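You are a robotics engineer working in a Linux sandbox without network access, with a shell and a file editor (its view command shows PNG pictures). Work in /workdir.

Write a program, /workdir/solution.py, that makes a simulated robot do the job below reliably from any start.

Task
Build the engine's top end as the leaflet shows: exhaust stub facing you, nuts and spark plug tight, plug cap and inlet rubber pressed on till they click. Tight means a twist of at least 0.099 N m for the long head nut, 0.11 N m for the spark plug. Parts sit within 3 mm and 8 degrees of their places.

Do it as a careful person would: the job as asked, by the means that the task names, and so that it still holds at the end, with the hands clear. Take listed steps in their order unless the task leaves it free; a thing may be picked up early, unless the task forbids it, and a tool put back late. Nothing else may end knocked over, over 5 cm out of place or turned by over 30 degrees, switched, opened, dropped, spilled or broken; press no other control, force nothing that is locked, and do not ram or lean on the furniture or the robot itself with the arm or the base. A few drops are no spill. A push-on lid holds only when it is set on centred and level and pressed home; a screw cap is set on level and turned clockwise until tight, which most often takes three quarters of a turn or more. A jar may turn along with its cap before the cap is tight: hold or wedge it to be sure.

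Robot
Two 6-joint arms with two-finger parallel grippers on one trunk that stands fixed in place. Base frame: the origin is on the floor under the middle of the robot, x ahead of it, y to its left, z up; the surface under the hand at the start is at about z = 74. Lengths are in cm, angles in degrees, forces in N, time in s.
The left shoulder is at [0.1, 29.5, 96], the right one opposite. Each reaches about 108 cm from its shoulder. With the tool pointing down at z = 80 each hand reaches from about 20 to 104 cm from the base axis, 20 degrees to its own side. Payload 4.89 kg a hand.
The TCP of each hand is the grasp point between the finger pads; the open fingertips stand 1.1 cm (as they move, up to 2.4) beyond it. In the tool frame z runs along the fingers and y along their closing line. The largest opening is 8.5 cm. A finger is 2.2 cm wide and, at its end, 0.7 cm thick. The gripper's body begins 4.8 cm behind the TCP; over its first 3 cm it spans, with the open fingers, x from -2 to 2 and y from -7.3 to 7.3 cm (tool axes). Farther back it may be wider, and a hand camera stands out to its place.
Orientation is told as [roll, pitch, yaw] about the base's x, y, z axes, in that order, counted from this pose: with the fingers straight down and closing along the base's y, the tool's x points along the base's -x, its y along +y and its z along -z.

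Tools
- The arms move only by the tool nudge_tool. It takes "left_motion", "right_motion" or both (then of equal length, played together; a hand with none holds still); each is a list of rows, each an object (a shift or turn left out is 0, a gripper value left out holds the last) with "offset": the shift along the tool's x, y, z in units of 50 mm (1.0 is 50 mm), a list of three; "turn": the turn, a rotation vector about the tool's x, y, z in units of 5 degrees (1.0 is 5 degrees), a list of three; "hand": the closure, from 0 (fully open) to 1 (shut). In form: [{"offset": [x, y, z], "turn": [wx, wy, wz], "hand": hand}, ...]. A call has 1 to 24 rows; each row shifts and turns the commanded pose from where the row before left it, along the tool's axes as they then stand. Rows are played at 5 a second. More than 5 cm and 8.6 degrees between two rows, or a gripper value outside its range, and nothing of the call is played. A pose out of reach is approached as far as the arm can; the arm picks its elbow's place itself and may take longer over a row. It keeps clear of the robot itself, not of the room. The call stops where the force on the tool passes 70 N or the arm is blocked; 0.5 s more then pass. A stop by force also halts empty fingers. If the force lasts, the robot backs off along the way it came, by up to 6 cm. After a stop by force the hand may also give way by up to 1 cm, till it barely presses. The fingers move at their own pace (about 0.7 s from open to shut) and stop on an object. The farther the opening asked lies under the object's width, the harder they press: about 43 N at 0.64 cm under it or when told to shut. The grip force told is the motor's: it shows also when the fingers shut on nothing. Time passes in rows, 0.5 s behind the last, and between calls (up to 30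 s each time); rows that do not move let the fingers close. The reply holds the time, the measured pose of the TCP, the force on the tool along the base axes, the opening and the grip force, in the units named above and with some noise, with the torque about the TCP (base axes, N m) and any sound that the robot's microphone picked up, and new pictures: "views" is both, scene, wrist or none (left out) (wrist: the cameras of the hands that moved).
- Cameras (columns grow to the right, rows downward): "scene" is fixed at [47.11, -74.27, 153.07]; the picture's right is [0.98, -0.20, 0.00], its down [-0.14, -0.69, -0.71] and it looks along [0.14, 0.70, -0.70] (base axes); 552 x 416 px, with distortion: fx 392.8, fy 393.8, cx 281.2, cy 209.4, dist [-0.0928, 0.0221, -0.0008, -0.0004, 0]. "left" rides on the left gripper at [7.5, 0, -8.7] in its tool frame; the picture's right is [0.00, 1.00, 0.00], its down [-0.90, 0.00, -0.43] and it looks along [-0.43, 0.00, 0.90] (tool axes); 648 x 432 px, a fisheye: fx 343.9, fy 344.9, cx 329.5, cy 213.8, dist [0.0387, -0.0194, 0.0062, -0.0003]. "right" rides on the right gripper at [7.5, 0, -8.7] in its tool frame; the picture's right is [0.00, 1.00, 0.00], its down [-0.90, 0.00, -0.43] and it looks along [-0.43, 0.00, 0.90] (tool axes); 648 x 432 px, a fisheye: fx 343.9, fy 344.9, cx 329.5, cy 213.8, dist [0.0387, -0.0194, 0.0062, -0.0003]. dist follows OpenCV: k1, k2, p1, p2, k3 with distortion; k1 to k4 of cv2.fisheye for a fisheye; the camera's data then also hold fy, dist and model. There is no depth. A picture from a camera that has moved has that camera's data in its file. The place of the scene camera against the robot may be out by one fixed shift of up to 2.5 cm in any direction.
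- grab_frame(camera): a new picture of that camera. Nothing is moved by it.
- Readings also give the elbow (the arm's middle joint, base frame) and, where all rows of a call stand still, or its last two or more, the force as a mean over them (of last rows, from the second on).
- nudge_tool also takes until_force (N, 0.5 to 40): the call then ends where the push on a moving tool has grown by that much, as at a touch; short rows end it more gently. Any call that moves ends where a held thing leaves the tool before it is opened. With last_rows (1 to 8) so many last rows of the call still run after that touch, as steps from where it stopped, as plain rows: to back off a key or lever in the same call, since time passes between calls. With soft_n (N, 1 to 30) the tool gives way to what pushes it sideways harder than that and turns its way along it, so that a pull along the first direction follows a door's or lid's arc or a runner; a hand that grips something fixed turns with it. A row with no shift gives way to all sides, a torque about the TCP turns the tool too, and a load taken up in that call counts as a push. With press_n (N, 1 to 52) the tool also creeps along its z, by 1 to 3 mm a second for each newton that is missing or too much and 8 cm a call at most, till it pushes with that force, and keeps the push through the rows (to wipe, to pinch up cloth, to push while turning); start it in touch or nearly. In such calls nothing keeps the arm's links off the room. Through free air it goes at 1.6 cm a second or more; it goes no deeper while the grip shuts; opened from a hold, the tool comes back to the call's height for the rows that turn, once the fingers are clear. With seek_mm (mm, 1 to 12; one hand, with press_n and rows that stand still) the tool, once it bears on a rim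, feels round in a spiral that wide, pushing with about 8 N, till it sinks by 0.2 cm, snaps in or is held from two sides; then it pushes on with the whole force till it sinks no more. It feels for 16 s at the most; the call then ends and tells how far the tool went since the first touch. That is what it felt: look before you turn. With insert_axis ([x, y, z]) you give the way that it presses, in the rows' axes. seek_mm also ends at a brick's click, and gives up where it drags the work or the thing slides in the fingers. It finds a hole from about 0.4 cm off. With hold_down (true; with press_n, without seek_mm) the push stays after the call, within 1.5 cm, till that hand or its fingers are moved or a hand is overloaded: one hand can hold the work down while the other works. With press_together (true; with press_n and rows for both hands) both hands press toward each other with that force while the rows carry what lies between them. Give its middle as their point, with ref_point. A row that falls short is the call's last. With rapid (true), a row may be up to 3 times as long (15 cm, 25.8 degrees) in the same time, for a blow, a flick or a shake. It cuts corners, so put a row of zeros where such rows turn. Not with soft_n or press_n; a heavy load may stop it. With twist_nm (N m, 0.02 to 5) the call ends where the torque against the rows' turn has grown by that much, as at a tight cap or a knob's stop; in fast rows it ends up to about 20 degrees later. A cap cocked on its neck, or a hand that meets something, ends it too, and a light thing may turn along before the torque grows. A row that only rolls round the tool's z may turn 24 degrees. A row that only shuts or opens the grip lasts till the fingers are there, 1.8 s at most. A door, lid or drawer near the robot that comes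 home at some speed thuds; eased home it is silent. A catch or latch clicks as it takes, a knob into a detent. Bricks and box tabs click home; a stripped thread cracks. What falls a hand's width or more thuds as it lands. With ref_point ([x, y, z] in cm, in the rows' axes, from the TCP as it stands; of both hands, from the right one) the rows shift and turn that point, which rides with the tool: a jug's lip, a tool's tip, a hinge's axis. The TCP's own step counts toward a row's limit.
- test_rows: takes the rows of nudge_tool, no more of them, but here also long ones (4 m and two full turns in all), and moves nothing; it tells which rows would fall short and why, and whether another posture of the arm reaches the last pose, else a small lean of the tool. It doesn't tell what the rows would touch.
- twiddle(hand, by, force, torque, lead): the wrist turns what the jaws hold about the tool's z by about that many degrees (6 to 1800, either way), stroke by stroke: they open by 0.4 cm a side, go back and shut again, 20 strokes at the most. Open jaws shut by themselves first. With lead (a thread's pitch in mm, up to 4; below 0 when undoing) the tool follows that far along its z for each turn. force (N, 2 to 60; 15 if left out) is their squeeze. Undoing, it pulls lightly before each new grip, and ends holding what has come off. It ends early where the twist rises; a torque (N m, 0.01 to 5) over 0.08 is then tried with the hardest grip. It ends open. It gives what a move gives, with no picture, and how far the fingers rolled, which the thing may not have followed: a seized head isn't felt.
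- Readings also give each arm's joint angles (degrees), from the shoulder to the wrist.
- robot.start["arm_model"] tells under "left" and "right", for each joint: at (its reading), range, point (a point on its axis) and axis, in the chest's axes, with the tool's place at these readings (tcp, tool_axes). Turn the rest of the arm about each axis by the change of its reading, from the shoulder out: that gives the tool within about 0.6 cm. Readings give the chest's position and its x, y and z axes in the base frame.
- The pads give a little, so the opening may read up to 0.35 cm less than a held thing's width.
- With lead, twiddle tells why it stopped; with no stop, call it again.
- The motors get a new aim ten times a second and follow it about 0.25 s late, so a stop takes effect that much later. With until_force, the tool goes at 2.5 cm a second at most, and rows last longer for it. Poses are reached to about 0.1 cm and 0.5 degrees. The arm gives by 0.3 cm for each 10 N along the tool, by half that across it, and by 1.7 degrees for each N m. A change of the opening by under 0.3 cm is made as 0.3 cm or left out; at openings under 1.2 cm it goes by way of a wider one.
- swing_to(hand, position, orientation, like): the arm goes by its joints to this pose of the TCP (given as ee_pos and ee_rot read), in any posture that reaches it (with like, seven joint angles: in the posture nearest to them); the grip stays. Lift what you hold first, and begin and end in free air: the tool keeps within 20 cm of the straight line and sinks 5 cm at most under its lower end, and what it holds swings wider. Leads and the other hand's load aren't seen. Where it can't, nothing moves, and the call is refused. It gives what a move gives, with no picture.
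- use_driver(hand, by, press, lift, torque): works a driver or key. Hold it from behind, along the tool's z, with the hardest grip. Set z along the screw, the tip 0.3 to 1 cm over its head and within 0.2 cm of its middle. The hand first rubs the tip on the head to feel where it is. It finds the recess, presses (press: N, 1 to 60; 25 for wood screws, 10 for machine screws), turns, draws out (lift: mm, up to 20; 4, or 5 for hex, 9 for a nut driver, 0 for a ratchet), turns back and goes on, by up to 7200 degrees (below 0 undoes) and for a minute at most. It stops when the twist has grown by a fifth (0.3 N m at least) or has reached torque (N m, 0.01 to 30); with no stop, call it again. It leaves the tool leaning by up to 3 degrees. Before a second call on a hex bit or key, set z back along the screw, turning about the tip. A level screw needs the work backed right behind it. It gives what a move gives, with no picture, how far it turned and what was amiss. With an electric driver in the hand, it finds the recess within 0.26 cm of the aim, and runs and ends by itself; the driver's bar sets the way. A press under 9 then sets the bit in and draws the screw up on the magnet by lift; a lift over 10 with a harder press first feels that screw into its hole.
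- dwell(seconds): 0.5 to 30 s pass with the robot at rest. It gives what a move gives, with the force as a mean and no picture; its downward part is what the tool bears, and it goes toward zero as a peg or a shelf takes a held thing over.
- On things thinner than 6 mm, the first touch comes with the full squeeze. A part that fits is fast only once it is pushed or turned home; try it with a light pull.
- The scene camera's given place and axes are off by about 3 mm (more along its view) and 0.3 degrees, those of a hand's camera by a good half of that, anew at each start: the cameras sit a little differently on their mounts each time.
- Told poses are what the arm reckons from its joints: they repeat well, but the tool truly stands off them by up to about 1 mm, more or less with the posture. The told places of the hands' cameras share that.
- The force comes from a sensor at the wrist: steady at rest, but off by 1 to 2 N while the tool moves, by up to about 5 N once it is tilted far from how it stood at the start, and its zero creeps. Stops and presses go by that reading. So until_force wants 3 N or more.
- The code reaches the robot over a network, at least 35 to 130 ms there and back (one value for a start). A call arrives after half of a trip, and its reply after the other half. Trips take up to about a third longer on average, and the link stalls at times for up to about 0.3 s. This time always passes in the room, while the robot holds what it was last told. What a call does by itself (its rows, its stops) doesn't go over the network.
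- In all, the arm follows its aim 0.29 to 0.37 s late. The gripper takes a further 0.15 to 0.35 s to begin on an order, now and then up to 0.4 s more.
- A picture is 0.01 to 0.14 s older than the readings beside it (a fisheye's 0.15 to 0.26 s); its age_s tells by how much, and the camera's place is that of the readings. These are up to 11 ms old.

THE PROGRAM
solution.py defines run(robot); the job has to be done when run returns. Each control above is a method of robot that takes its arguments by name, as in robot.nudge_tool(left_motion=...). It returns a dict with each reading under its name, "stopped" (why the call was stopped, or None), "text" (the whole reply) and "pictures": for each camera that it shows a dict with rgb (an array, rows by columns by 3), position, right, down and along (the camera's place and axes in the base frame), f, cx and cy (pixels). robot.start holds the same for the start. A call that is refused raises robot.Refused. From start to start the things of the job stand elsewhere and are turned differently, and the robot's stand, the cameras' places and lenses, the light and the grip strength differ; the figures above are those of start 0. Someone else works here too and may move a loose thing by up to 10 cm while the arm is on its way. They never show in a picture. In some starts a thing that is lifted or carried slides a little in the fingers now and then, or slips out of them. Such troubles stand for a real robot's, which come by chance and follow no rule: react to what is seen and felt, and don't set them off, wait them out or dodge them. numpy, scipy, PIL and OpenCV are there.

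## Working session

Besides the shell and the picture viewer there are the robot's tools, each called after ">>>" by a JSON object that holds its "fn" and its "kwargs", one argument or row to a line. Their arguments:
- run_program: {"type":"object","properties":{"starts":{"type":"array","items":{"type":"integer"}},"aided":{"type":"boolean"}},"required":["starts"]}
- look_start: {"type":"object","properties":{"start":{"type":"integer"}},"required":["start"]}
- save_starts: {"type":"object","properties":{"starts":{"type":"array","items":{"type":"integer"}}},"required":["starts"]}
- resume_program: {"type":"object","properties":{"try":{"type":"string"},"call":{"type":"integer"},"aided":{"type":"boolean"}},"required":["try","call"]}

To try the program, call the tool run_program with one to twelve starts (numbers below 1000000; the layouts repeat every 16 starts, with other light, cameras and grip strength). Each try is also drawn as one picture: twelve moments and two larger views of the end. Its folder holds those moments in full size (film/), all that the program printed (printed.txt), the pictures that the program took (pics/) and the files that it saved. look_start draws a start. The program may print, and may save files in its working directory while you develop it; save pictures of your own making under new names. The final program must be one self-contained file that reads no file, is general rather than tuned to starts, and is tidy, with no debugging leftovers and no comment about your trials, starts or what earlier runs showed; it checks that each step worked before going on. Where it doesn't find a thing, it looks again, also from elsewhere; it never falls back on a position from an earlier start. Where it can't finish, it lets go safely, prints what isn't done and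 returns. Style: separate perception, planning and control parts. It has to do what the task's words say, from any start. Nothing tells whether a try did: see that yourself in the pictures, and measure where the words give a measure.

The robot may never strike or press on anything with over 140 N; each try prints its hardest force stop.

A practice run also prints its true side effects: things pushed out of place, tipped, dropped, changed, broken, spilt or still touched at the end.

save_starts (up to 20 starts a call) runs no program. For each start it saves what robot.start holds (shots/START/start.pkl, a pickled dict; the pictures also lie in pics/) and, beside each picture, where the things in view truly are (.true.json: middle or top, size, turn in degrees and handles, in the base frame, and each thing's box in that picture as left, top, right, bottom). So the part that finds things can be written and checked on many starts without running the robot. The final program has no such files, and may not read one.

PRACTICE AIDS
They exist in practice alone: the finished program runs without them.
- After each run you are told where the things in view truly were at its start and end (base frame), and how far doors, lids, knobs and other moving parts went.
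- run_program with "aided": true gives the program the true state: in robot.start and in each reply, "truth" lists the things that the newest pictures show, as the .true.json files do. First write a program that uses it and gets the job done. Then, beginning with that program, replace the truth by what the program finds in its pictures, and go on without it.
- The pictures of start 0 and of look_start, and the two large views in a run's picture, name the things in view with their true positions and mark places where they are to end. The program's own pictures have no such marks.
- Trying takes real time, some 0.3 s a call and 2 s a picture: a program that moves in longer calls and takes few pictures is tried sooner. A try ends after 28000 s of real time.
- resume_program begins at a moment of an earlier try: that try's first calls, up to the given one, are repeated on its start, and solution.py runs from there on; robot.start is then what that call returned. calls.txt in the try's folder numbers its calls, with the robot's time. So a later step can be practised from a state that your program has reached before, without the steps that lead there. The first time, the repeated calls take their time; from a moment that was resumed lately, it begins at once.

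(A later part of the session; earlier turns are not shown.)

```bash
cd /workdir; sed -n '/^ 423 /,/^ 446 /p' runs/029_start49/log.txt | grep -v "   \. " | cut -c1-200; sed -n '/^ 631 /,/^ 660 /p' runs/029_start48/log.txt | grep -v "   \. " | cut -c1-200;  sed -n '/^ 715 /,/^ 745 /p' runs/029_start48/log.txt | cut -c1-170 | tail -22
```

```text
 423  845.9 DROP washer [ 81.72 -18.17 106.28] rel [  2.31 -21.09  32.28]
 423  845.9 SETBACK the right arm did not get through (dropped on purpose)
 423  845.9    route [[-14.0, 33.0, 94.0, 124.0, 76.0, 75.0], [6.0, 41.0, 41.0, 84.0, 76.0, 96.0], [16.0, 53.0, 32.0, 89.0, 77.0, 107.0]] target [ 82.36  -0.51 101.84] z[ 0.    0.24 -0.97] y90 at [ 81
 425  849.4 plan right cost 3.66 lean 33 open 3.0 direct True
 428  857.3 TRUE [79.2, -12.8, 74.1] t0
 431  862.5 detect washer v[80, 81]: [ 84.81 -11.67  75.8 ] c0.20 s0.30 z1.00; [ 79.22 -12.8   74.09] c0.06 s0.92 z1.00; [ 74.35 -10.83  74.89] c0.09 s0.42 z1.00
 437  879.1 detect washer v[82, 83]: [ 79.22 -12.77  74.09] c0.16 s0.90 z1.00
 437  879.1 plan right NONE
 437  879.1 -- shove [ 79.22 -12.77  74.09]
 443  913.6 shoved to [ 67.31 -12.76  74.09]
 443  913.6 plan right cost 2.46 lean 33 open 3.0 direct True
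 449  926.3 detect washer v[84, 85]: [ 79.23 -12.79  74.09] c0.20 s0.91 z1.00; [ 74.04 -11.2   75.8 ] c0.18 s0.21 z1.00
 455  940.5 detect washer v[86, 87]: [ 79.23 -12.77  74.09] c0.15 s0.93 z1.00
 455  940.5 plan right NONE
 455  940.5 -- shove [ 79.23 -12.77  74.09]
 462  977.1 shoved to [ 67.2  -12.52  74.09]
 462  977.1 plan right cost 2.60 lean 25 open 3.0 direct True
 468  988.5 detect washer v[88, 89]: [ 74.04 -11.1   75.8 ] c0.15 s0.27 z1.00; [ 76.74 -16.13  75.8 ] c0.05 s0.20 z1.00; [ 81.31 -24.22  75.  ] c0.05 s0.00 z1.00
 474 1005.2 detect washer v[90, 91]: [ 74.13 -10.98  74.89] c0.13 s0.36 z1.00; [74.77  3.06 75.79] c0.07 s0.41 z1.00; [ 76.67 -26.88  75.8 ] c0.06 s0.03 z1.00
 474 1005.2 SETBACK the washer is not where it seemed to be
 474 1005.2 plan right cost 1.10 lean 14 open 3.0 direct True
 480 1024.5 detect washer v[92, 93]: [ 71.63 -32.02  75.82] c0.45 s0.97 z1.00
 480 1024.5 plan right cost 1.15 lean 14 open 3.0 direct True
 480 1024.5 -- pick [ 71.63 -32.02  75.82] z1.00
 483 1032.2 again v94 s0.87/0.97 d[ 0.01 -0.06 -0.  ]
 490 1041.5 held v95 s0.87 n70 d[-0.04 -0.01 -0.  ] a0.1
 494 1052.9 held v96 s0.73 n68 d[ 0.05  0.01 -0.  ] a0.1
 494 1052.9 engine v96 s0.77 n592 d[ 0.05  0.   -0.  ] y-0.03
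 496 1055.4 aimed lean 14 err [-0.05  0.   -0.02]
 498 1059.2 lowered [-0.02  0.08 22.96]
 500 1062.3 RESULT washer dropped ok
 500 1062.3 ==== washer (2.9, 2.9)
 500 1062.3 plan left cost 1.55 lean 14 open 3.0 direct True
 505 1080.6 TRUE [82.4, 0.0, 96.3] t0
 508 1085.4 detect washer v[97, 98]: [ 71.44 -21.03  75.77] c0.38 s0.77 z1.00
 508 1085.4 plan left cost 2.04 lean 26 open 3.0 direct True
 508 1085.4 -- pick [ 71.44 -21.03  75.77] z1.00
 511 1092.9 again v99 s0.95/0.77 d[ 0.01 -0.01 -0.  ]
 518 1105.6 SETBACK the fingers met something on their way down
 518 1105.6 plan right cost 2.11 lean 14 open 3.0 direct True
 523 1123.7 TRUE [76.6, 5.9, 96.3] t0; [82.4, 0.1, 96.3] t0
 526 1128.8 detect washer v[100, 101]: [ 71.54 -20.96  75.79] c0.44 s0.95 z1.00
 526 1128.8 plan right cost 1.89 lean 14 open 3.0 direct True
 526 1128.8 -- pick [ 71.54 -20.96  75.79] z1.00
 529 1136.0 again v102 s0.85/0.95 d[-0.03  0.03 -0.  ]
 536 1145.0 held v103 s0.48 n68 d[-0.02 -0.   -0.  ] a0.1
 538 1149.9 DROP washer [ 80.   -15.43  96.06] rel [  0.58 -18.36  22.06]
 538 1149.9 SETBACK the right arm did not get through (dropped on purpose)
 538 1149.9    route [[1.0, 35.0, 92.0, 127.0, 76.0, 91.0], [12.0, 44.0, 37.0, 87.0, 81.0, 102.0], [21.0, 59.0, 21.0, 88.0, 82.0, 111.0]] target [ 82.23   5.44 101.94] z[ 0.07  0.17 -0.98] y91 at [ 80
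 540 1153.0 plan right cost 2.74 lean 25 open 3.0 direct True
 543 1161.3 TRUE [76.3, -12.9, 74.1] t0
 546 1166.5 detect washer v[104, 105]: [ 76.27 -12.85  73.99] c0.10 s0.89 z1.00; [ 79.19 -12.8   74.07] c0.07 s0.85 z1.00; [ 84.66 -10.86  74.88] c0.16 s0.32 z1.00
 546 1166.5 plan right NONE
 546 1166.5 -- shove [ 79.19 -12.8   74.07]
 554 1213.7 shoved to [ 67.04 -12.76  74.07]
 554 1213.7 plan right cost 2.68 lean 25 open 3.0 direct True
 560 1226.9 detect washer v[106, 107]: [ 74.2  -11.1   74.88] c0.08 s0.34 z1.00; [63.8  -3.83 75.8 ] c0.06 s0.03 z1.00
 567 1245.5 detect washer v[108, 109]: [55.03 -4.84 76.25] c0.08 s0.70 z0.26; [ 74.37 -11.19  74.88] c0.06 s0.34 z1.00; [60.08 -0.88 75.8 ] c0.05 s0.02 z1.00
 574 1267.2 detect washer v[110, 111]: [54.48  2.67 75.84] c0.12 s0.92 z0.08; [ 55.63 -15.28  75.8 ] c0.07 s0.28 z1.00
 580 1278.8 detect washer v[112, 113]: [71.23 -7.08 75.8 ] c0.05 s0.35 z1.00; [59.19 11.21 75.8 ] c0.07 s0.00 z1.00
 580 1278.8 SETBACK the washer is not where it seemed to be
 580 1278.8 plan left cost 1.70 lean 60 open 3.0 direct True
 588 1302.2 detect washer v[114, 115]: [ 56.16 -15.4   75.68] c0.10 s0.87 z-0.04; [53.77 11.74 74.1 ] c0.10 s0.39 z1.00; [59.96 14.64 74.1 ] c0.07 s0.03 z1.00
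 594 1315.3 detect washer v[116, 117]: [54.8  -5.84 76.41] c0.05 s0.94 z0.28; [ 56.25 -16.95  75.8 ] c0.06 s0.30 z1.00; [61.32 -4.32 75.8 ] c0.05 s0.07 z1.00
 600 1330.2 detect washer v[118, 119]: [ 54.93 -27.25  75.8 ] c0.06 s0.13 z1.00
 600 1330.2 SETBACK the washer is not where it seemed to be
 625 1373.0 detect plug cap v[126, 127]: [ 83.38 -15.86  75.04] c0.75 s0.53 z0.00
 625 1373.0 detect head nut v[126, 127]: [ 85.2  -44.26  74.62] c0.62 s0.79 z-0.00; [86.24  3.23 74.65] c0.56 s0.67 z-0.00; [ 81.14 -16.17  74.65] c0.69 s0.55 z-0.00; [ 62.81 -47.68  74.64] c0.43 s0.8
 625 1373.0 detect spark plug v[126, 127]: [ 56.32 -17.21  75.  ] c0.53 s0.65 z-0.00; [90.49 45.61 75.05] c0.09 s0.25 z0.00; [ 94.17 -58.65  75.05] c0.08 s0.19 z0.00; [ 96.06 -60.71  75.05] c0.07 s0.1
 625 1373.0 detect washer v[126, 127]: [ 73.51 -10.91  75.79] c0.06 s0.44 z1.00; [ 74.05 -10.5   74.88] c0.07 s0.39 z1.00; [84.61  9.9  74.87] c0.06 s0.38 z1.00; [55.46 46.86 75.8 ] c0.05 s0.38 z1.00;
 625 1373.0 SETBACK no washer was found
 651 1430.7 detect plug cap v[134, 135]: [ 83.3  -15.67  75.05] c0.73 s0.56 z0.00
 651 1430.7 detect head nut v[134, 135]: [ 62.91 -47.69  74.65] c0.64 s0.73 z0.00; [ 85.43 -44.29  74.65] c0.59 s0.71 z0.00; [86.18  3.39 74.65] c0.50 s0.42 z-0.00
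 651 1430.7 detect spark plug v[134, 135]: [ 56.35 -17.19  75.02] c0.53 s0.76 z-0.00; [109.74 -30.18  75.05] c0.36 s0.32 z-0.00; [ 77.53 -13.17  75.06] c0.13 s0.37 z0.00
 651 1430.7 detect washer v[134, 135]: [ 84.78 -10.62  74.88] c0.15 s0.41 z1.00; [84.67  9.83 74.88] c0.13 s0.40 z1.00; [ 74.25 -10.93  74.88] c0.08 s0.43 z1.00; [74.36  9.8  74.89] c0.08 s0.40 z1.00;
 651 1430.7 plan right cost 3.36 lean 33 open 3.0 direct True
 658 1457.5 detect washer v[136, 137]: [ 79.17 -12.75  73.92] c0.13 s0.97 z1.00; [69.43  0.71 75.8 ] c0.19 s0.48 z1.00; [ 84.62 -10.78  74.88] c0.14 s0.32 z1.00
 665 1478.0 detect washer v[138, 139]: [ 84.67 -10.87  74.88] c0.18 s0.32 z1.00; [ 74.31 -10.96  74.87] c0.17 s0.31 z1.00; [ 79.18 -12.8   74.09] c0.05 s0.91 z1.00
 673 1501.7 detect washer v[140, 141]: [73.77  2.   75.99] c0.19 s0.94 z-0.02; [ 76.29 -12.86  74.02] c0.14 s0.93 z1.00; [ 84.67 -10.87  74.89] c0.15 s0.39 z1.00
 679 1519.8 detect washer v[142, 143]: [ 79.23 -12.8   74.07] c0.18 s0.93 z1.00; [ 76.32 -12.87  74.07] c0.07 s0.94 z1.00
 679 1519.8 SETBACK the washer is not where it seemed to be
 679 1519.8 RESULT washer dropped FAILED the washer is not where it seemed to be
 679 1519.8 ==== washer (-2.9, -2.9)
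 679 1519.8 plan right NONE
 685 1531.2 detect washer v[144, 145]: [ 79.23 -12.77  74.06] c0.09 s0.93 z1.00
 685 1531.2 plan right NONE
 685 1531.2 -- shove [ 79.23 -12.77  74.06]
 691 1568.8 shoved to [ 67.26 -12.62  74.06]
 691 1568.8 plan right cost 2.62 lean 25 open 3.0 direct True
 697 1582.2 detect washer v[146, 147]: [ 79.23 -12.81  74.08] c0.16 s0.87 z1.00; [ 57.17 -16.45  75.8 ] c0.10 s0.49 z1.00; [ 74.46 -10.95  75.8 ] c0.20 s0.25 z1.00
 703 1598.2 detect washer v[148, 149]: [ 79.22 -12.77  74.08] c0.15 s0.93 z1.00
 703 1598.2 plan right NONE
 703 1598.2 -- shove [ 79.22 -12.77  74.08]
 709 1635.3 shoved to [ 67.13 -12.8   74.08]
 709 1635.3 plan right cost 2.62 lean 25 open 3.0 direct True
 715 1649.9 detect washer v[150, 151]: [ 79.21 -12.8   74.09] c0.18 s0.93 z1.00; [ 76.3  -12.88  74.09] c0.12 s0.97 z1.00; [ 73.97 -11.05  75.79] c0.20 s0.30 z1.00
 721 1663.6 detect washer v[152, 153]: [ 79.21 -12.78  74.07] c0.16 s0.96 z1.00; [ 76.3  -12.86  74.08] c0.07 s0.97 z1.00
 721 1663.6 plan right NONE
 721 1663.6 -- shove [ 76.3  -12.86  74.08]
 727 1701.8 shoved to [ 64.29 -12.92  74.08]
 727 1701.8 plan right cost 2.62 lean 25 open 3.0 direct True
 733 1715.5 detect washer v[154, 155]: [ 79.22 -12.82  74.08] c0.09 s0.93 z1.00; [ 62.22 -26.31  76.44] c0.07 s0.94 z0.53; [ 74.15 -10.83  75.8 ] c0.17 s0.31 z1.00
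 739 1727.8 detect washer v[156, 157]: [ 72.53 -11.3   74.85] c0.14 s0.94 z0.68; [ 78.13 -12.96  75.73] c0.06 s0.95 z0.48
 745 1738.7 detect washer v[158, 159]: [ 79.24 -12.79  74.06] c0.15 s0.94 z1.00; [ 84.77 -10.9   74.88] c0.17 s0.63 z1.00; [ 74.26 -10.98  74.88] c0.15 s0.30 z1.00
 751 1755.4 detect washer v[160, 161]: [ 79.22 -12.78  74.1 ] c0.17 s0.94 z1.00
 751 1755.4 plan right cost 3.87 lean 33 open 3.0 direct True
 751 1755.4 -- pick [ 79.22 -12.78  74.1 ] z1.00 shallow
 754 1762.1 again v162 s0.93/0.94 d[-0.01  0.03 -0.  ]
 765 1776.1 SETBACK the washer slipped out
 767 1779.3 plan right NONE
 773 1790.3 detect washer v[164, 165]: [ 79.21 -12.76  74.09] c0.09 s0.91 z1.00
 773 1790.3 plan right NONE
 773 1790.3 -- shove [ 79.21 -12.76  74.09]
 781 1833.1 shoved to [ 67.3  -12.79  74.09]
 781 1833.1 plan right cost 2.61 lean 25 open 3.0 direct True
 787 1848.9 detect washer v[166, 167]: [ 77.07 -17.24  76.56] c0.07 s0.86 z0.07; [ 55.97 -30.54  75.59] c0.05 s0.87 z0.60; [ 74.13 -11.11  74.88] c0.08 s0.37 z1.00
 793 1864.2 detect washer v[168, 169]: [ 79.26 -12.74  74.07] c0.13 s0.91 z1.00; [ 74.41 -10.88  74.89] c0.19 s0.37 z1.00; [ 84.8  -10.69  74.88] c0.15 s0.46 z1.00
 799 1876.5 detect washer v[170, 171]: [ 79.24 -12.74  74.08] c0.10 s0.91 z1.00
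 799 1876.5 plan right NONE
 799 1876.5 -- shove [ 79.24 -12.74  74.08]
 806 1910.3 shoved to [ 75.55 -14.32  74.08]
 806 1910.3 plan right cost 2.60 lean 25 open 3.0 direct True
 812 1922.5 detect washer v[172, 173]: [ 84.11 -11.14  75.8 ] c0.23 s0.29 z1.00; [ 74.25 -11.05  74.89] c0.11 s0.35 z1.00
 819 1941.8 detect washer v[174, 175]: [72.1   0.42 75.1 ] c0.07 s0.94 z0.72; [ 84.72 -10.99  74.87] c0.20 s0.34 z1.00; [ 74.19 -11.06  74.87] c0.09 s0.34 z1.00
 827 1972.1 detect washer v[176, 177]: [ 79.27 -12.79  74.1 ] c0.21 s0.90 z1.00; [ 76.34 -12.9   74.09] c0.09 s0.89 z1.00; [ 74.49 -10.95  74.88] c0.16 s0.44 z1.00
 835 1994.8 detect washer v[178, 179]: [ 79.23 -12.74  74.08] c0.06 s0.91 z1.00
 835 1994.8 plan right NONE
 835 1994.8 -- shove [ 79.23 -12.74  74.08]
 842 2035.1 shoved to [ 67.33 -12.61  74.08]
 842 2035.1 plan right cost 2.64 lean 25 open 3.0 direct True
 848 2049.8 detect washer v[180, 181]: [ 76.35 -12.89  74.09] c0.07 s0.95 z1.00; [ 74.29 -11.19  74.88] c0.18 s0.30 z1.00
 854 2063.4 detect washer v[182, 183]: [ 76.31 -12.88  74.05] c0.09 s0.97 z1.00
 854 2063.4 plan right NONE
 854 2063.4 -- shove [ 76.31 -12.88  74.05]
 860 2100.6 shoved to [ 64.39 -12.82  74.05]
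 860 2100.6 SETBACK the washer can only be held in the wrong way
 860 2100.6 plan right NONE
 866 2110.6 detect washer v[184, 185]: [ 79.22 -12.79  74.11] c0.06 s0.88 z1.00; [ 56.43 -22.41  75.64] c0.06 s0.94 z0.69; [ 74.46 -10.93  74.88] c0.11 s0.25 z1.00
 872 2123.8 detect washer v[186, 187]: [ 61.13 -28.35  74.63] c0.07 s0.94 z0.14; [ 55.22 -17.1   76.24] c0.05 s0.94 z0.21; [ 66.92 -28.65  75.8 ] c0.14 s0.16 z1.00
 878 2137.0 detect washer v[188, 189]: [ 55.38 -16.83  75.52] c0.16 s0.94 z0.18; [ 56.76 -19.    75.  ] c0.08 s0.92 z0.05; [ 68.19 -40.84  75.33] c0.07 s0.94 z0.71
 884 2150.6 detect washer v[190, 191]: [ 72.45 -10.39  74.72] c0.15 s0.92 z0.73; [ 71.26 -28.93  75.39] c0.08 s0.94 z0.74; [ 64.73 -25.11  75.8 ] c0.06 s0.17 z1.00
 884 2150.6 SETBACK the washer is not where it seemed to be
 884 2150.6 plan right NONE
 890 2165.9 detect washer v[192, 193]: [ 79.29 -12.76  74.07] c0.14 s0.88 z1.00; [ 76.35 -12.87  74.06] c0.13 s0.97 z1.00; [ 74.12 -10.92  74.88] c0.15 s0.29 z1.00
 896 2177.3 detect washer v[194, 195]: [ 76.32 -12.88  74.06] c0.10 s0.97 z1.00
 896 2177.3 plan right NONE
 896 2177.3 -- shove [ 76.32 -12.88  74.06]
 904 2219.0 shoved to [ 64.23 -12.91  74.06]
 904 2219.0 plan right cost 2.69 lean 25 open 3.0 direct True
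 910 2230.3 detect washer v[196, 197]: [ 74.21 -11.1   74.89] c0.10 s0.41 z1.00; [ 70.27 -26.75  76.71] c0.04 s0.94 z0.57; [ 66.14 -20.59  75.  ] c0.06 s0.11 z1.00
 916 2245.4 detect washer v[198, 199]: [ 73.5  -11.87  75.81] c0.09 s0.37 z1.00; [ 77.51 -31.36  75.8 ] c0.04 s0.21 z1.00
 916 2245.4 SETBACK the washer is not where it seemed to be
 916 2245.4 plan left cost 3.24 lean 25 open 3.0 direct True
 923 2267.5 detect washer v[200, 201]: [84.82 10.11 74.88] c0.16 s0.34 z1.00; [81.66 22.91 75.8 ] c0.09 s0.14 z1.00
 929 2285.5 detect washer v[202, 203]: [67.38  1.55 74.1 ] c0.11 s0.34 z1.00; [84.57  9.82 74.89] c0.09 s0.37 z1.00; [97.25 -3.23 75.8 ] c0.09 s0.24 z1.00
 929 2285.5 SETBACK the washer is not where it seemed to be
 954 2338.2 detect plug cap v[210, 211]: [ 83.17 -15.88  75.06] c0.76 s0.55 z0.00
 954 2338.2 detect head nut v[210, 211]: [ 85.38 -44.28  74.66] c0.62 s0.72 z0.00; [86.17  3.25 74.66] c0.59 s0.47 z0.00; [ 62.86 -47.71  74.64] c0.40 s0.66 z-0.00
 954 2338.2 detect spark plug v[210, 211]: [ 56.28 -17.21  75.02] c0.57 s0.65 z-0.00; [ 77.3  -13.12  75.05] c0.16 s0.41 z0.00; [ 76.43 -12.17  75.05] c0.11 s0.37 z-0.00; [ 84.67 -10.51  75.83] c0.10 
 954 2338.2 detect washer v[210, 211]: [ 84.89 -11.12  74.88] c0.14 s0.42 z1.00; [84.68  9.75 74.88] c0.09 s0.41 z1.00; [ 74.23 -10.77  74.88] c0.08 s0.40 z1.00; [74.19 10.17 74.88] c0.07 s0.45 z1.00;
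 954 2338.2 plan right cost 3.31 lean 25 open 3.0 direct True
 960 2359.0 detect washer v[212, 213]: [ 76.31 -12.83  74.04] c0.13 s0.95 z1.00; [ 84.46 -10.97  75.8 ] c0.14 s0.27 z1.00; [ 85.99 -19.47  75.8 ] c0.07 s0.20 z1.00
 966 2377.6 detect washer v[214, 215]: [ 79.25 -12.75  74.1 ] c0.12 s0.91 z1.00; [ 76.32 -12.85  74.1 ] c0.05 s0.97 z1.00; [ 74.29 -11.06  74.88] c0.15 s0.31 z1.00
 966 2377.6 plan right NONE
 966 2377.6 -- shove [ 76.32 -12.85  74.1 ]
 972 2423.3 shoved to [ 64.33 -12.84  74.1 ]
 972 2423.3 plan right cost 2.42 lean 33 open 3.0 direct True
 975 2433.5 TRUE [75.2, -12.9, 74.1] t0
 978 2438.3 detect washer v[216, 217]: [ 75.27 -12.86  74.1 ] c0.08 s0.95 z1.00; [ 71.89 -10.79  76.18] c0.05 s0.94 z0.56; [ 73.84 -12.22  75.8 ] c0.07 s0.45 z1.00
 984 2451.7 detect washer v[218, 219]: [ 75.26 -12.86  74.08] c0.11 s0.94 z1.00
 984 2451.7 plan right NONE
 984 2451.7 -- shove [ 75.26 -12.86  74.08]
 989 2494.2 shoved to [ 67.27 -12.81  74.08]
 989 2494.2 plan right cost 2.65 lean 22 open 3.0 direct True
 995 2510.8 detect washer v[220, 221]: [ 84.81 -11.19  74.88] c0.10 s0.45 z1.00; [ 75.24 -12.84  74.11] c0.04 s0.87 z1.00; [ 77.59 -16.45  75.96] c0.05 s0.68 z0.61
1001 2526.3 detect washer v[222, 223]: [ 84.81 -11.19  74.88] c0.11 s0.45 z1.00; [ 74.23 -11.11  74.88] c0.07 s0.38 z1.00
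1001 2526.3 SETBACK the washer is not where it seemed to be
< truncated lines 178-514 >
...left NONE
 921 2305.7 -- shove [89.83  5.97 74.09]
 926 2333.9 shoved to [86.7  13.39 74.09]
 926 2333.9 plan left cost 2.42 lean 33 open 3.0 direct True
 932 2349.8 detect washer v[186, 187]: [89.8  5.9 74.1] c0.20 s0.77 z1.00; [77.01  6.49 75.16] c0.07 s0.94 z0.72
 939 2365.2 detect washer v[188, 189]: [89.82  5.91 74.08] c0.09 s0.89 z1.00
 939 2365.2 plan left NONE
 939 2365.2 -- shove [89.82  5.91 74.08]
 944 2390.6 shoved to [86.88 13.24 74.08]
 944 2390.6 plan left cost 2.60 lean 25 open 3.0 direct True
 950 2405.5 detect washer v[190, 191]: [89.82  5.91 74.11] c0.28 s0.80 z1.00; [78.85 22.75 75.63] c0.06 s0.89 z0.65; [74.51  9.96 74.1 ] c0.05 s0.34 z1.00
 957 2424.0 detect washer v[192, 193]: [89.83  5.9  74.09] c0.27 s0.93 z1.00
 957 2424.0 plan left NONE
 957 2424.0 -- shove [89.83  5.9  74.09]
 962 2451.8 shoved to [86.7  13.29 74.09]
 962 2451.8 plan left cost 2.58 lean 25 open 3.0 direct True
 968 2466.3 detect washer v[194, 195]: [89.84  5.92 74.1 ] c0.30 s0.79 z1.00; [81.89 25.54 76.78] c0.07 s0.92 z0.08; [71.19 19.32 74.54] c0.07 s0.95 z0.76
 975 2483.1 detect washer v[196, 197]: [89.81  5.89 74.1 ] c0.05 s0.79 z1.00; [89.81  5.89 74.1 ] c0.05 s0.79 z1.00
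 982 2501.2 detect washer v[198, 199]: [74.53 10.09 74.89] c0.11 s0.49 z1.00
 982 2501.2 SETBACK the washer is not where it seemed to be
 994 2526.9 aloft washer v[200, 201, 202, 203]: [69.67  3.29 97.2 ] z0.94 s0.91
 994 2526.9 plan left NONE
1006 2577.6 aloft washer v[204, 205, 206, 207]: [69.76  3.21 97.23] z0.95 s0.88
1006 2577.6 plan left NONE
1006 2577.6 -- shove [69.76  3.21 97.23]
1006 2577.6 SETBACK neither hand gets to the part
1006 2577.6 plan left NONE
1018 2628.3 aloft washer v[208, 209, 210, 211]: [68.92  7.68 96.78] z-0.00 s0.94
1018 2628.3 plan left NONE
1018 2628.3 -- shove [68.92  7.68 96.78]
1023 2674.2 shoved to [60.91  7.69 96.78]
1023 2674.2 plan left cost 1.50 lean 64 open 3.0 direct True
1035 2700.5 aloft washer v[212, 213, 214, 215]: [70.28  7.77 96.77] z0.06 s0.87
1035 2700.5 plan left NONE
1035 2700.5 -- shove [70.28  7.77 96.77]
1040 2745.2 shoved to [62.19  7.86 96.77]
1040 2745.2 plan left cost 2.18 lean 77 open 3.0 direct True
1052 2773.4 aloft washer v[216, 217, 218, 219]: [70.4   7.77 96.78] z0.06 s0.89
1052 2773.4 plan left NONE
1052 2773.4 -- shove [70.4   7.77 96.78]
1057 2817.0 shoved to [62.34  7.61 96.78]
1057 2817.0 plan left cost 2.40 lean 77 open 3.0 direct True
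1069 2841.9 aloft washer v[220, 221, 222, 223]: [69.61  3.03 97.16] z0.92 s0.91
1069 2841.9 plan left NONE
1069 2841.9 -- shove [69.61  3.03 97.16]
1069 2841.9 SETBACK neither hand gets to the part
1069 2841.9 plan left NONE
1081 2896.4 aloft washer v[224, 225, 226, 227]: [74.3   5.54 96.97] z0.02 s0.83
1081 2896.4 plan left NONE
1081 2896.4 -- shove [74.3   5.54 96.97]
1086 2938.5 shoved to [74.31  9.53 96.97]
1086 2938.5 plan left NONE
1098 2962.7 aloft washer v[228, 229, 230, 231]: [69.66  3.11 97.16] z0.92 s0.86
1098 2962.7 plan left NONE
1098 2962.7 -- shove [69.66  3.11 97.16]
1098 2962.7 SETBACK neither hand gets to the part
1098 2962.7 plan left NONE
1111 3018.1 aloft washer v[232, 233, 234, 235]: [69.67  3.03 97.16] z0.93 s0.87
1111 3018.1 plan left NONE
1111 3018.1 -- shove [69.67  3.03 97.16]
1111 3018.1 SETBACK neither hand gets to the part
1111 3018.1 plan left NONE
1123 3068.9 aloft washer v[236, 237, 238, 239]: [69.66  3.02 97.18] z0.93 s0.91
1123 3068.9 plan left NONE
1123 3068.9 -- shove [69.66  3.02 97.18]
1123 3068.9 SETBACK neither hand gets to the part
1123 3068.9 RESULT washer dropped FAILED neither hand gets to the part
1123 3068.9 ==== head nut (-2.9, 2.9)
1123 3068.9 plan right cost 0.28 lean 30 open 2.8 direct True
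1131 3119.3 detect head nut v[240, 241]: [83.31 -4.04 74.61] c0.56 s0.78 z-0.00
1131 3119.3 plan right cost 0.20 lean 30 open 2.8 direct True
1131 3119.3 -- pick [83.31 -4.04 74.61] z-0.00
1135 3137.6 again v242 s0.92/0.78 d[ 0.01 -0.03 -0.  ]
1143 3148.2 held v243 s0.88 n149 d[0.01 0.01 0.  ] a0.3
1147 3160.7 held v244 s0.75 n149 d[ 0.05 -0.   -0.  ] a0.9
1147 3160.7 engine v244 s0.83 n111 d[ 0.04 -0.05  0.  ] y0.18
1148 3162.2 aimed lean 59 err [ 0.   -0.03  0.07]
1149 3164.6 lowered [-0.05 -0.04 23.17]
1151 3167.8 -- screw
1154 3180.3 TRUE [66.6, 5.9, 98.5] t180
1154 3180.3 engine v245 s0.71 n1015 d[ 0.   -0.12 -0.  ] y0.10
1171 3261.5 twist -0.020 w2.40
1173 3264.1 twist 0.310 w1.32
1174 3265.1 twist 0.330 w1.36
1174 3265.1 tightened True
1176 3268.3 done screw None
1176 3268.3 RESULT head nut  ok
1176 3268.3 ==== head nut (2.9, -2.9)
1176 3268.3 plan left cost 0.31 lean 30 open 2.8 direct True
1181 3284.0 TRUE [66.6, 5.9, 97.8] t180
1184 3290.9 detect head nut v[246, 247]: [56.92 -8.46 74.6 ] c0.67 s0.72 z-0.00
1184 3290.9 plan left cost 0.20 lean 30 open 2.8 direct True
1184 3290.9 -- pick [56.92 -8.46 74.6 ] z-0.00
1187 3300.7 again v248 s0.91/0.72 d[0.07 0.08 0.  ]
1194 3310.3 held v249 s0.83 n149 d[-0.02 -0.01 -0.  ] a0.1
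1196 3317.2 DROP head nut [ 66.86  -7.32 117.51] rel [ -2.66 -10.47  43.51]
1196 3317.2 SETBACK the left arm did not get through (dropped on purpose)
1196 3317.2    route [[44.0, 48.0, 70.0, 108.0, 118.0, 112.0], [14.0, 25.0, 77.0, 124.0, 33.0, 117.0], [5.0, 33.0, 85.0, 126.0, 30.0, 99.0]] target [ 72.41   2.34 102.65] z[ 0.   -0.87 -0.5 ] y-90 at 
1198 3320.7 plan right NONE
1202 3336.9 TRUE [69.2, -20.9, 74.6] t90
1205 3342.5 detect head nut v[250, 251]: [ 69.2  -20.89  74.63] c0.74 s0.92 z-0.00
1211 3353.3 detect head nut v[252, 253]: [ 69.26 -20.89  74.61] c0.52 s0.88 z-0.00
1211 3353.3 plan right cost 0.45 lean 30 open 2.8 direct True
1211 3353.3 -- pick [ 69.26 -20.89  74.61] z-0.00
1215 3365.2 again v254 s0.95/0.88 d[-0.06 -0.08  0.  ]
1222 3374.4 held v255 s0.88 n149 d[-0.05 -0.01 -0.  ] a0.2
1226 3386.1 held v256 s0.83 n149 d[ 0.02 -0.01 -0.  ] a0.4
1226 3386.1 engine v256 s0.73 n412 d[ 0.03 -0.06 -0.  ] y0.22
1227 3387.5 aimed lean 60 err [ 0.01 -0.01 -0.06]
1228 3389.9 lowered [-0.06 -0.04 23.13]
1230 3393.3 -- screw
1233 3404.1 TRUE [72.4, 0.1, 98.5] t180
1233 3404.1 engine v257 s0.79 n837 d[ 0.02 -0.11 -0.01] y0.12
1250 3488.2 twist -0.010 w2.40
1252 3490.7 twist 0.330 w1.32
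1253 3491.6 twist 0.360 w1.36
1253 3491.6 tightened True
1255 3494.8 done screw None
1255 3494.8 RESULT head nut dropped ok
1255 3494.8 ==== head nut (2.9, 2.9)
1255 3494.8 plan right cost 0.67 lean 40 open 2.8 direct True
1258 3503.2 TRUE [72.4, 0.1, 97.8] t180
1262 3513.8 detect head nut v[258, 259]: [78.82 -5.72 74.58] c0.71 s0.84 z-0.00
1262 3513.8 plan right cost 0.69 lean 30 open 2.8 direct True
1262 3513.8 -- pick [78.82 -5.72 74.58] z-0.00
1265 3524.6 again v260 s0.93/0.84 d[0.02 0.   0.  ]
1272 3534.2 held v261 s0.91 n150 d[-0. -0. -0.] a0.1
1275 3544.9 DROP head nut [ 74.69   1.68 113.31] rel [ 5.18 -1.47 39.31]
1275 3544.9 SETBACK the right arm did not get through (dropped on purpose)
1275 3544.9    route [[7.0, 50.0, 70.0, 121.0, 60.0, -89.0], [7.0, 42.0, 61.0, 103.0, 60.0, -89.0], [10.0, 30.0, 67.0, 114.0, 31.0, 109.0], [10.0, 37.0, 81.0, 134.0, 31.0, 109.0]] target [ 72.41   3.9
1277 3548.3 plan left NONE
1282 3566.8 TRUE [87.5, 7.0, 74.7] t90
1286 3575.9 detect head nut v[262, 263]: [87.47  7.1  74.66] c0.40 s0.78 z0.00; [78.75 17.09 76.3 ] c0.09 s0.18 z1.00
1292 3592.7 detect head nut v[264, 265]: [87.5   7.1  74.63] c0.75 s0.77 z-0.00
1292 3592.7 plan left cost 1.44 lean 10 open 2.8 direct True
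1292 3592.7 -- pick [87.5   7.1  74.63] z-0.00
1295 3600.7 again v266 s0.80/0.77 d[-0.02  0.01 -0.  ]
1302 3610.1 held v267 s0.72 n135 d[-0.05  0.01 -0.  ] a0.3
1306 3622.1 held v268 s0.66 n134 d[-0.02 -0.01  0.  ] a0.2
1306 3622.1 engine v268 s0.62 n271 d[ 0.02 -0.08 -0.01] y-0.05
1307 3623.6 aimed lean 81 err [-0.02 -0.   -0.03]
1310 3631.2 lowered [-0.12 -0.27 23.23]
1312 3634.5 -- screw
1316 3646.7 engine v269 s0.83 n825 d[ 0.04  0.01 -0.  ] y0.29
1335 3751.2 twist -0.050 w2.40
1337 3753.6 twist -0.059 w1.44
1338 3754.5 twist -0.090 w1.44
1339 3755.4 twist -0.150 w1.40
1340 3756.4 twist -0.220 w1.36
1341 3757.3 twist -0.050 w1.28
1341 3757.3 tightened False
1346 3764.1 twist -0.050 w2.40
1348 3766.6 twist 0.060 w1.48
1349 3767.6 twist 0.010 w1.48
1350 3768.5 twist -0.050 w1.48
1351 3769.4 twist -0.071 w1.44
1352 3770.3 twist -0.121 w1.40
1353 3771.2 twist -0.210 w1.36
1354 3772.1 twist -0.099 w1.32
1355 3773.0 twist 0.310 w1.32
1356 3773.9 twist 0.360 w1.36
1356 3773.9 tightened True
1358 3777.1 done screw None
1358 3777.1 RESULT head nut dropped ok
1358 3777.1 ==== head nut (-2.9, -2.9)
1358 3777.1 plan left cost 0.26 lean 30 open 2.8 direct True
1361 3786.3 TRUE [72.4, 5.9, 97.6] t180
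1364 3791.7 detect head nut v[270, 271]: [ 50.79 -21.13  74.62] c0.58 s0.82 z-0.00
1364 3791.7 plan left cost 0.25 lean 30 open 2.8 direct True
1364 3791.7 -- pick [ 50.79 -21.13  74.62] z-0.00
1367 3800.4 again v272 s0.92/0.82 d[ 0.02 -0.02 -0.  ]
1377 3813.7 held v273 s0.64 n147 d[-0.02 -0.01 -0.  ] a0.2
1381 3824.3 held v274 s0.88 n149 d[ 0.06 -0.   -0.  ] a0.8
1381 3824.3 engine v274 s0.80 n127 d[ 0.05 -0.07 -0.  ] y0.10
1384 3828.1 aimed lean 59 err [ 0.03 -0.04 -0.07]
1387 3835.6 lowered [-0.03 -0.05 23.17]
1389 3838.7 -- screw
1392 3850.6 TRUE [66.6, 0.1, 98.5] t180
1392 3850.6 engine v275 s0.71 n882 d[ 0.02 -0.03  0.  ] y0.17
1411 3952.4 twist -0.061 w2.40
1413 3955.1 twist 0.300 w1.36
1414 3956.1 twist 0.279 w1.40
1414 3956.1 tightened True
1416 3959.3 done screw None
1416 3959.3 RESULT head nut  ok
1416 3959.3 ==== spark plug (0.0, 0.0)
1416 3959.3 plan left cost 1.45 lean 24 open 7.4 direct False
1423 3991.1 detect spark plug v[276, 277]: [60.94  2.67 75.03] c0.62 s0.57 z-0.00
1423 3991.1 plan left cost 1.44 lean 24 open 7.4 direct False
1423 3991.1 -- pick [60.94  2.67 75.03] z-0.00
1427 4018.4 again v278 s0.71/0.57 d[-0.09 -0.05  0.  ]
1433 4028.9 plan left cost 0.73 lean 32 open 2.5 direct True
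1438 4042.9 put down [54.43 -5.58 75.05] z[ 0.26  0.97 -0.  ] y-101
1438 4042.9 plan left cost 0.74 lean 32 open 2.5 direct True
1441 4050.3 TRUE [55.3, -2.8, 75.0] t90
1445 4063.0 detect spark plug v[279, 280]: [55.28 -2.78 75.  ] c0.51 s0.70 z-0.00
1445 4063.0 plan left cost 0.72 lean 32 open 2.5 direct True
1445 4063.0 -- pick [55.28 -2.78 75.  ] z-0.00
1448 4076.6 again v281 s0.64/0.70 d[-0.1   0.02  0.  ]
1455 4086.5 held v282 s0.49 n88 d[-0.03  0.02 -0.  ] a0.4
1457 4093.3 DROP spark plug [ 56.85  -4.6  103.4 ] rel [-12.66  -7.74  29.4 ]
1457 4093.3 SETBACK the left arm did not get through (dropped on purpose)
1457 4093.3    route [[16.0, 30.0, 115.0, 157.0, 60.0, -90.0], [28.0, 15.0, 109.0, 142.0, 63.0, -76.0], [31.0, 17.0, 91.0, 163.0, 119.0, -161.0], [31.0, 27.0, 103.0, 185.0, 119.0, -161.0]] target [ 67
1459 4096.6 plan left cost 0.09 lean 0 open 2.5 direct True
1462 4105.0 TRUE [59.2, -11.8, 75.0] t90
1465 4111.3 detect spark plug v[283, 284]: [ 59.25 -11.65  75.06] c0.61 s0.72 z0.00; [62.72  7.19 75.05] c0.10 s0.22 z0.00
1471 4128.3 detect spark plug v[285, 286]: [ 59.26 -11.66  75.04] c0.56 s0.68 z0.00
1471 4128.3 plan right cost 0.21 lean 30 open 2.5 direct True
1471 4128.3 -- pick [ 59.26 -11.66  75.04] z0.00
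1477 4151.7 again v287 s0.72/0.68 d[-0.03 -0.15 -0.  ]
1485 4162.4 held v288 s0.49 n78 d[0. 0. 0.] a0.0
1489 4173.4 held v289 s0.48 n78 d[ 0.    0.01 -0.  ] a0.2
1489 4173.4 engine v289 s0.88 n124 d[ 0.14 -0.09 -0.  ] y0.11
1493 4178.4 aimed lean 60 err [-0.02  0.01 -0.03]
1494 4180.9 lowered [-0.06 -0.04 22.91]
1496 4184.1 -- screw
1500 4198.1 engine v290 s0.77 n794 d[ 0.07 -0.18  0.  ] y0.08
1521 4269.4 twist -0.040 w3.36
1523 4272.1 twist 0.160 w2.20
1524 4273.0 twist 0.680 w2.24
1524 4273.0 tightened True
1526 4276.2 done screw None
1526 4276.2 RESULT spark plug dropped ok
1526 4276.2 ==== plug cap (0.0, 0.0)
1526 4276.2 plan right cost 0.30 lean 30 open 3.4 direct True
1532 4291.1 detect plug cap v[291, 292]: [ 59.74 -40.33  75.93] c0.74 s0.89 z0.00
1532 4291.1 plan right cost 0.27 lean 30 open 3.4 direct True
1532 4291.1 -- pick [ 59.74 -40.33  75.93] z0.00
1535 4298.6 again v293 s0.84/0.89 d[ 0.06  0.01 -0.  ]
1542 4307.9 held v294 s0.56 n65 d[ 0.08 -0.    0.  ] a0.1
1544 4313.7 DROP plug cap [ 65.62 -27.58  93.78] rel [ -3.9  -30.73  19.78]
1544 4313.7 SETBACK the right arm did not get through (dropped on purpose)
1544 4313.7    route [[-22.0, 28.0, 102.0, 106.0, 71.0, -143.0], [5.0, 22.0, 75.0, 80.0, 32.0, 70.0], [8.0, 34.0, 69.0, 91.0, 31.0, 76.0]] target [ 69.99   1.39 107.83] z[-0.22  0.84 -0.5 ] y105 at [ 
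1546 4317.2 plan right cost 0.44 lean 0 open 3.4 direct True
1549 4325.0 TRUE [54.6, -29.1, 75.4] t102
1552 4329.7 detect plug cap v[295, 296]: [ 54.85 -29.26  75.03] c0.81 s0.57 z0.00
1558 4340.8 detect plug cap v[297, 298]: [ 54.61 -28.95  75.04] c0.74 s0.33 z0.00
1564 4353.5 detect plug cap v[299, 300]: [ 54.52 -29.11  75.38] c0.74 s0.88 z-0.21
1564 4353.5 plan right cost 0.34 lean 42 open 3.4 direct True
1564 4353.5 -- pick [ 54.52 -29.11  75.38] z-0.21
1567 4369.0 again v301 s0.95/0.88 d[-0.03  0.02 -0.  ]
1575 4379.6 held v302 s0.56 n65 d[ 0.03  0.01 -0.  ] a1.1
1579 4389.8 held v303 s0.66 n65 d[ 0.02 -0.    0.  ] a0.1
1579 4389.8 engine v303 s0.44 n90 d[-0.41 -0.07  0.  ] y0.03
1583 4394.7 aimed lean 61 err [-0.03 -0.09  0.03]
1586 4404.6 lowered [ 0.5   0.   25.22]
1590 4413.3 -- press_on_top
1595 4427.7 TRUE [69.6, 3.1, 101.5] t0
1595 4427.7 engine v304 s0.78 n989 d[0.01 0.02 0.  ] y0.20
1601 4440.4 done press_on_top None
1601 4440.4 RESULT plug cap dropped ok
 722 1726.9 plan right cost 2.63 lean 25 open 3.0 direct True
 722 1726.9 -- pick [ 73.27 -16.81  74.06] z1.00 shallow
 723 1731.5    . r 10  [ 73.24 -17.13  82.39] w 3.0 g 0.0 F [-0.4  0.2 -1.5] Tz 0.0 
 725 1732.7 again v143 s0.95/0.96 d[-0.01  0.02 -0.  ]
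 727 1736.3    . r 7 {'until_force': 5} [ 73.31 -17.11  76.61] w 3.0 g 0.0 F [-0.8 -0.3 -1.4] Tz -0.01 
 728 1737.7    . r 9 {'until_force': 3} [ 73.31 -17.11  76.59] w 3.0 g 0.1 F [-1.1  0.1 -1. ] Tz -0.01 stopped in row 4 (right hand): TOUCH
 730 1740.2    . r 2  [ 73.29 -17.14  76.69] w 1.44 g 0.9 F [-0.3  0.4  0.3] Tz -0.01 
 732 1742.8    . r 2  [ 73.31 -17.12  76.58] w 3.04 g 0.1 F [-0.3  0.  -1.4] Tz 0.02 
 733 1744.5 SETBACK the fingers missed the washer
 733 1744.5 plan right cost 2.63 lean 25 open 3.0 direct True
 734 1750.9    . r 9  [ 73.61 -20.48  82.31] w 8.48 g 0.0 F [-0.5  0.  -1.6] Tz -0.01 
 736 1752.1 TRUE [73.3, -16.6, 74.1] t0
 737 1757.1    . r 19  [ 73.47 -19.06  82.77] w 8.48 g 0.1 F [ 0.6 -0.9 -1.9] Tz 0.02 
 739 1758.2 detect washer v[144, 145]: [ 73.26 -16.63  74.05] c0.13 s0.97 z1.00
 739 1758.2 plan right NONE
 739 1758.2 -- shove [ 73.26 -16.63  74.05]
 740 1780.8    . r 6  [ 71.92 -15.88  82.55] w 0.0 g 31.6 F [ 0.1 -0.4 -1.2] Tz 0.0 
 742 1784.2    . r 7 {'until_force': 5} [ 71.3  -15.72  76.75] w 0.0 g 31.4 F [ 0.1 -0.3 -0.7] Tz 0.02 
 743 1786.9    . r 10 {'until_force': 10} [ 74.93 -17.34  76.8 ] w 0.0 g 31.8 F [ 0.2  0.  -1.4] Tz 0.0 
 744 1789.0 shoved to [ 76.86 -18.21  74.05]
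 744 1789.0 plan right NONE
 745 1793.4    . r 8  [ 76.24 -20.93  82.64] w 8.52 g 0.0 F [-0.1 -0.8 -1.3] Tz 0.01 
```

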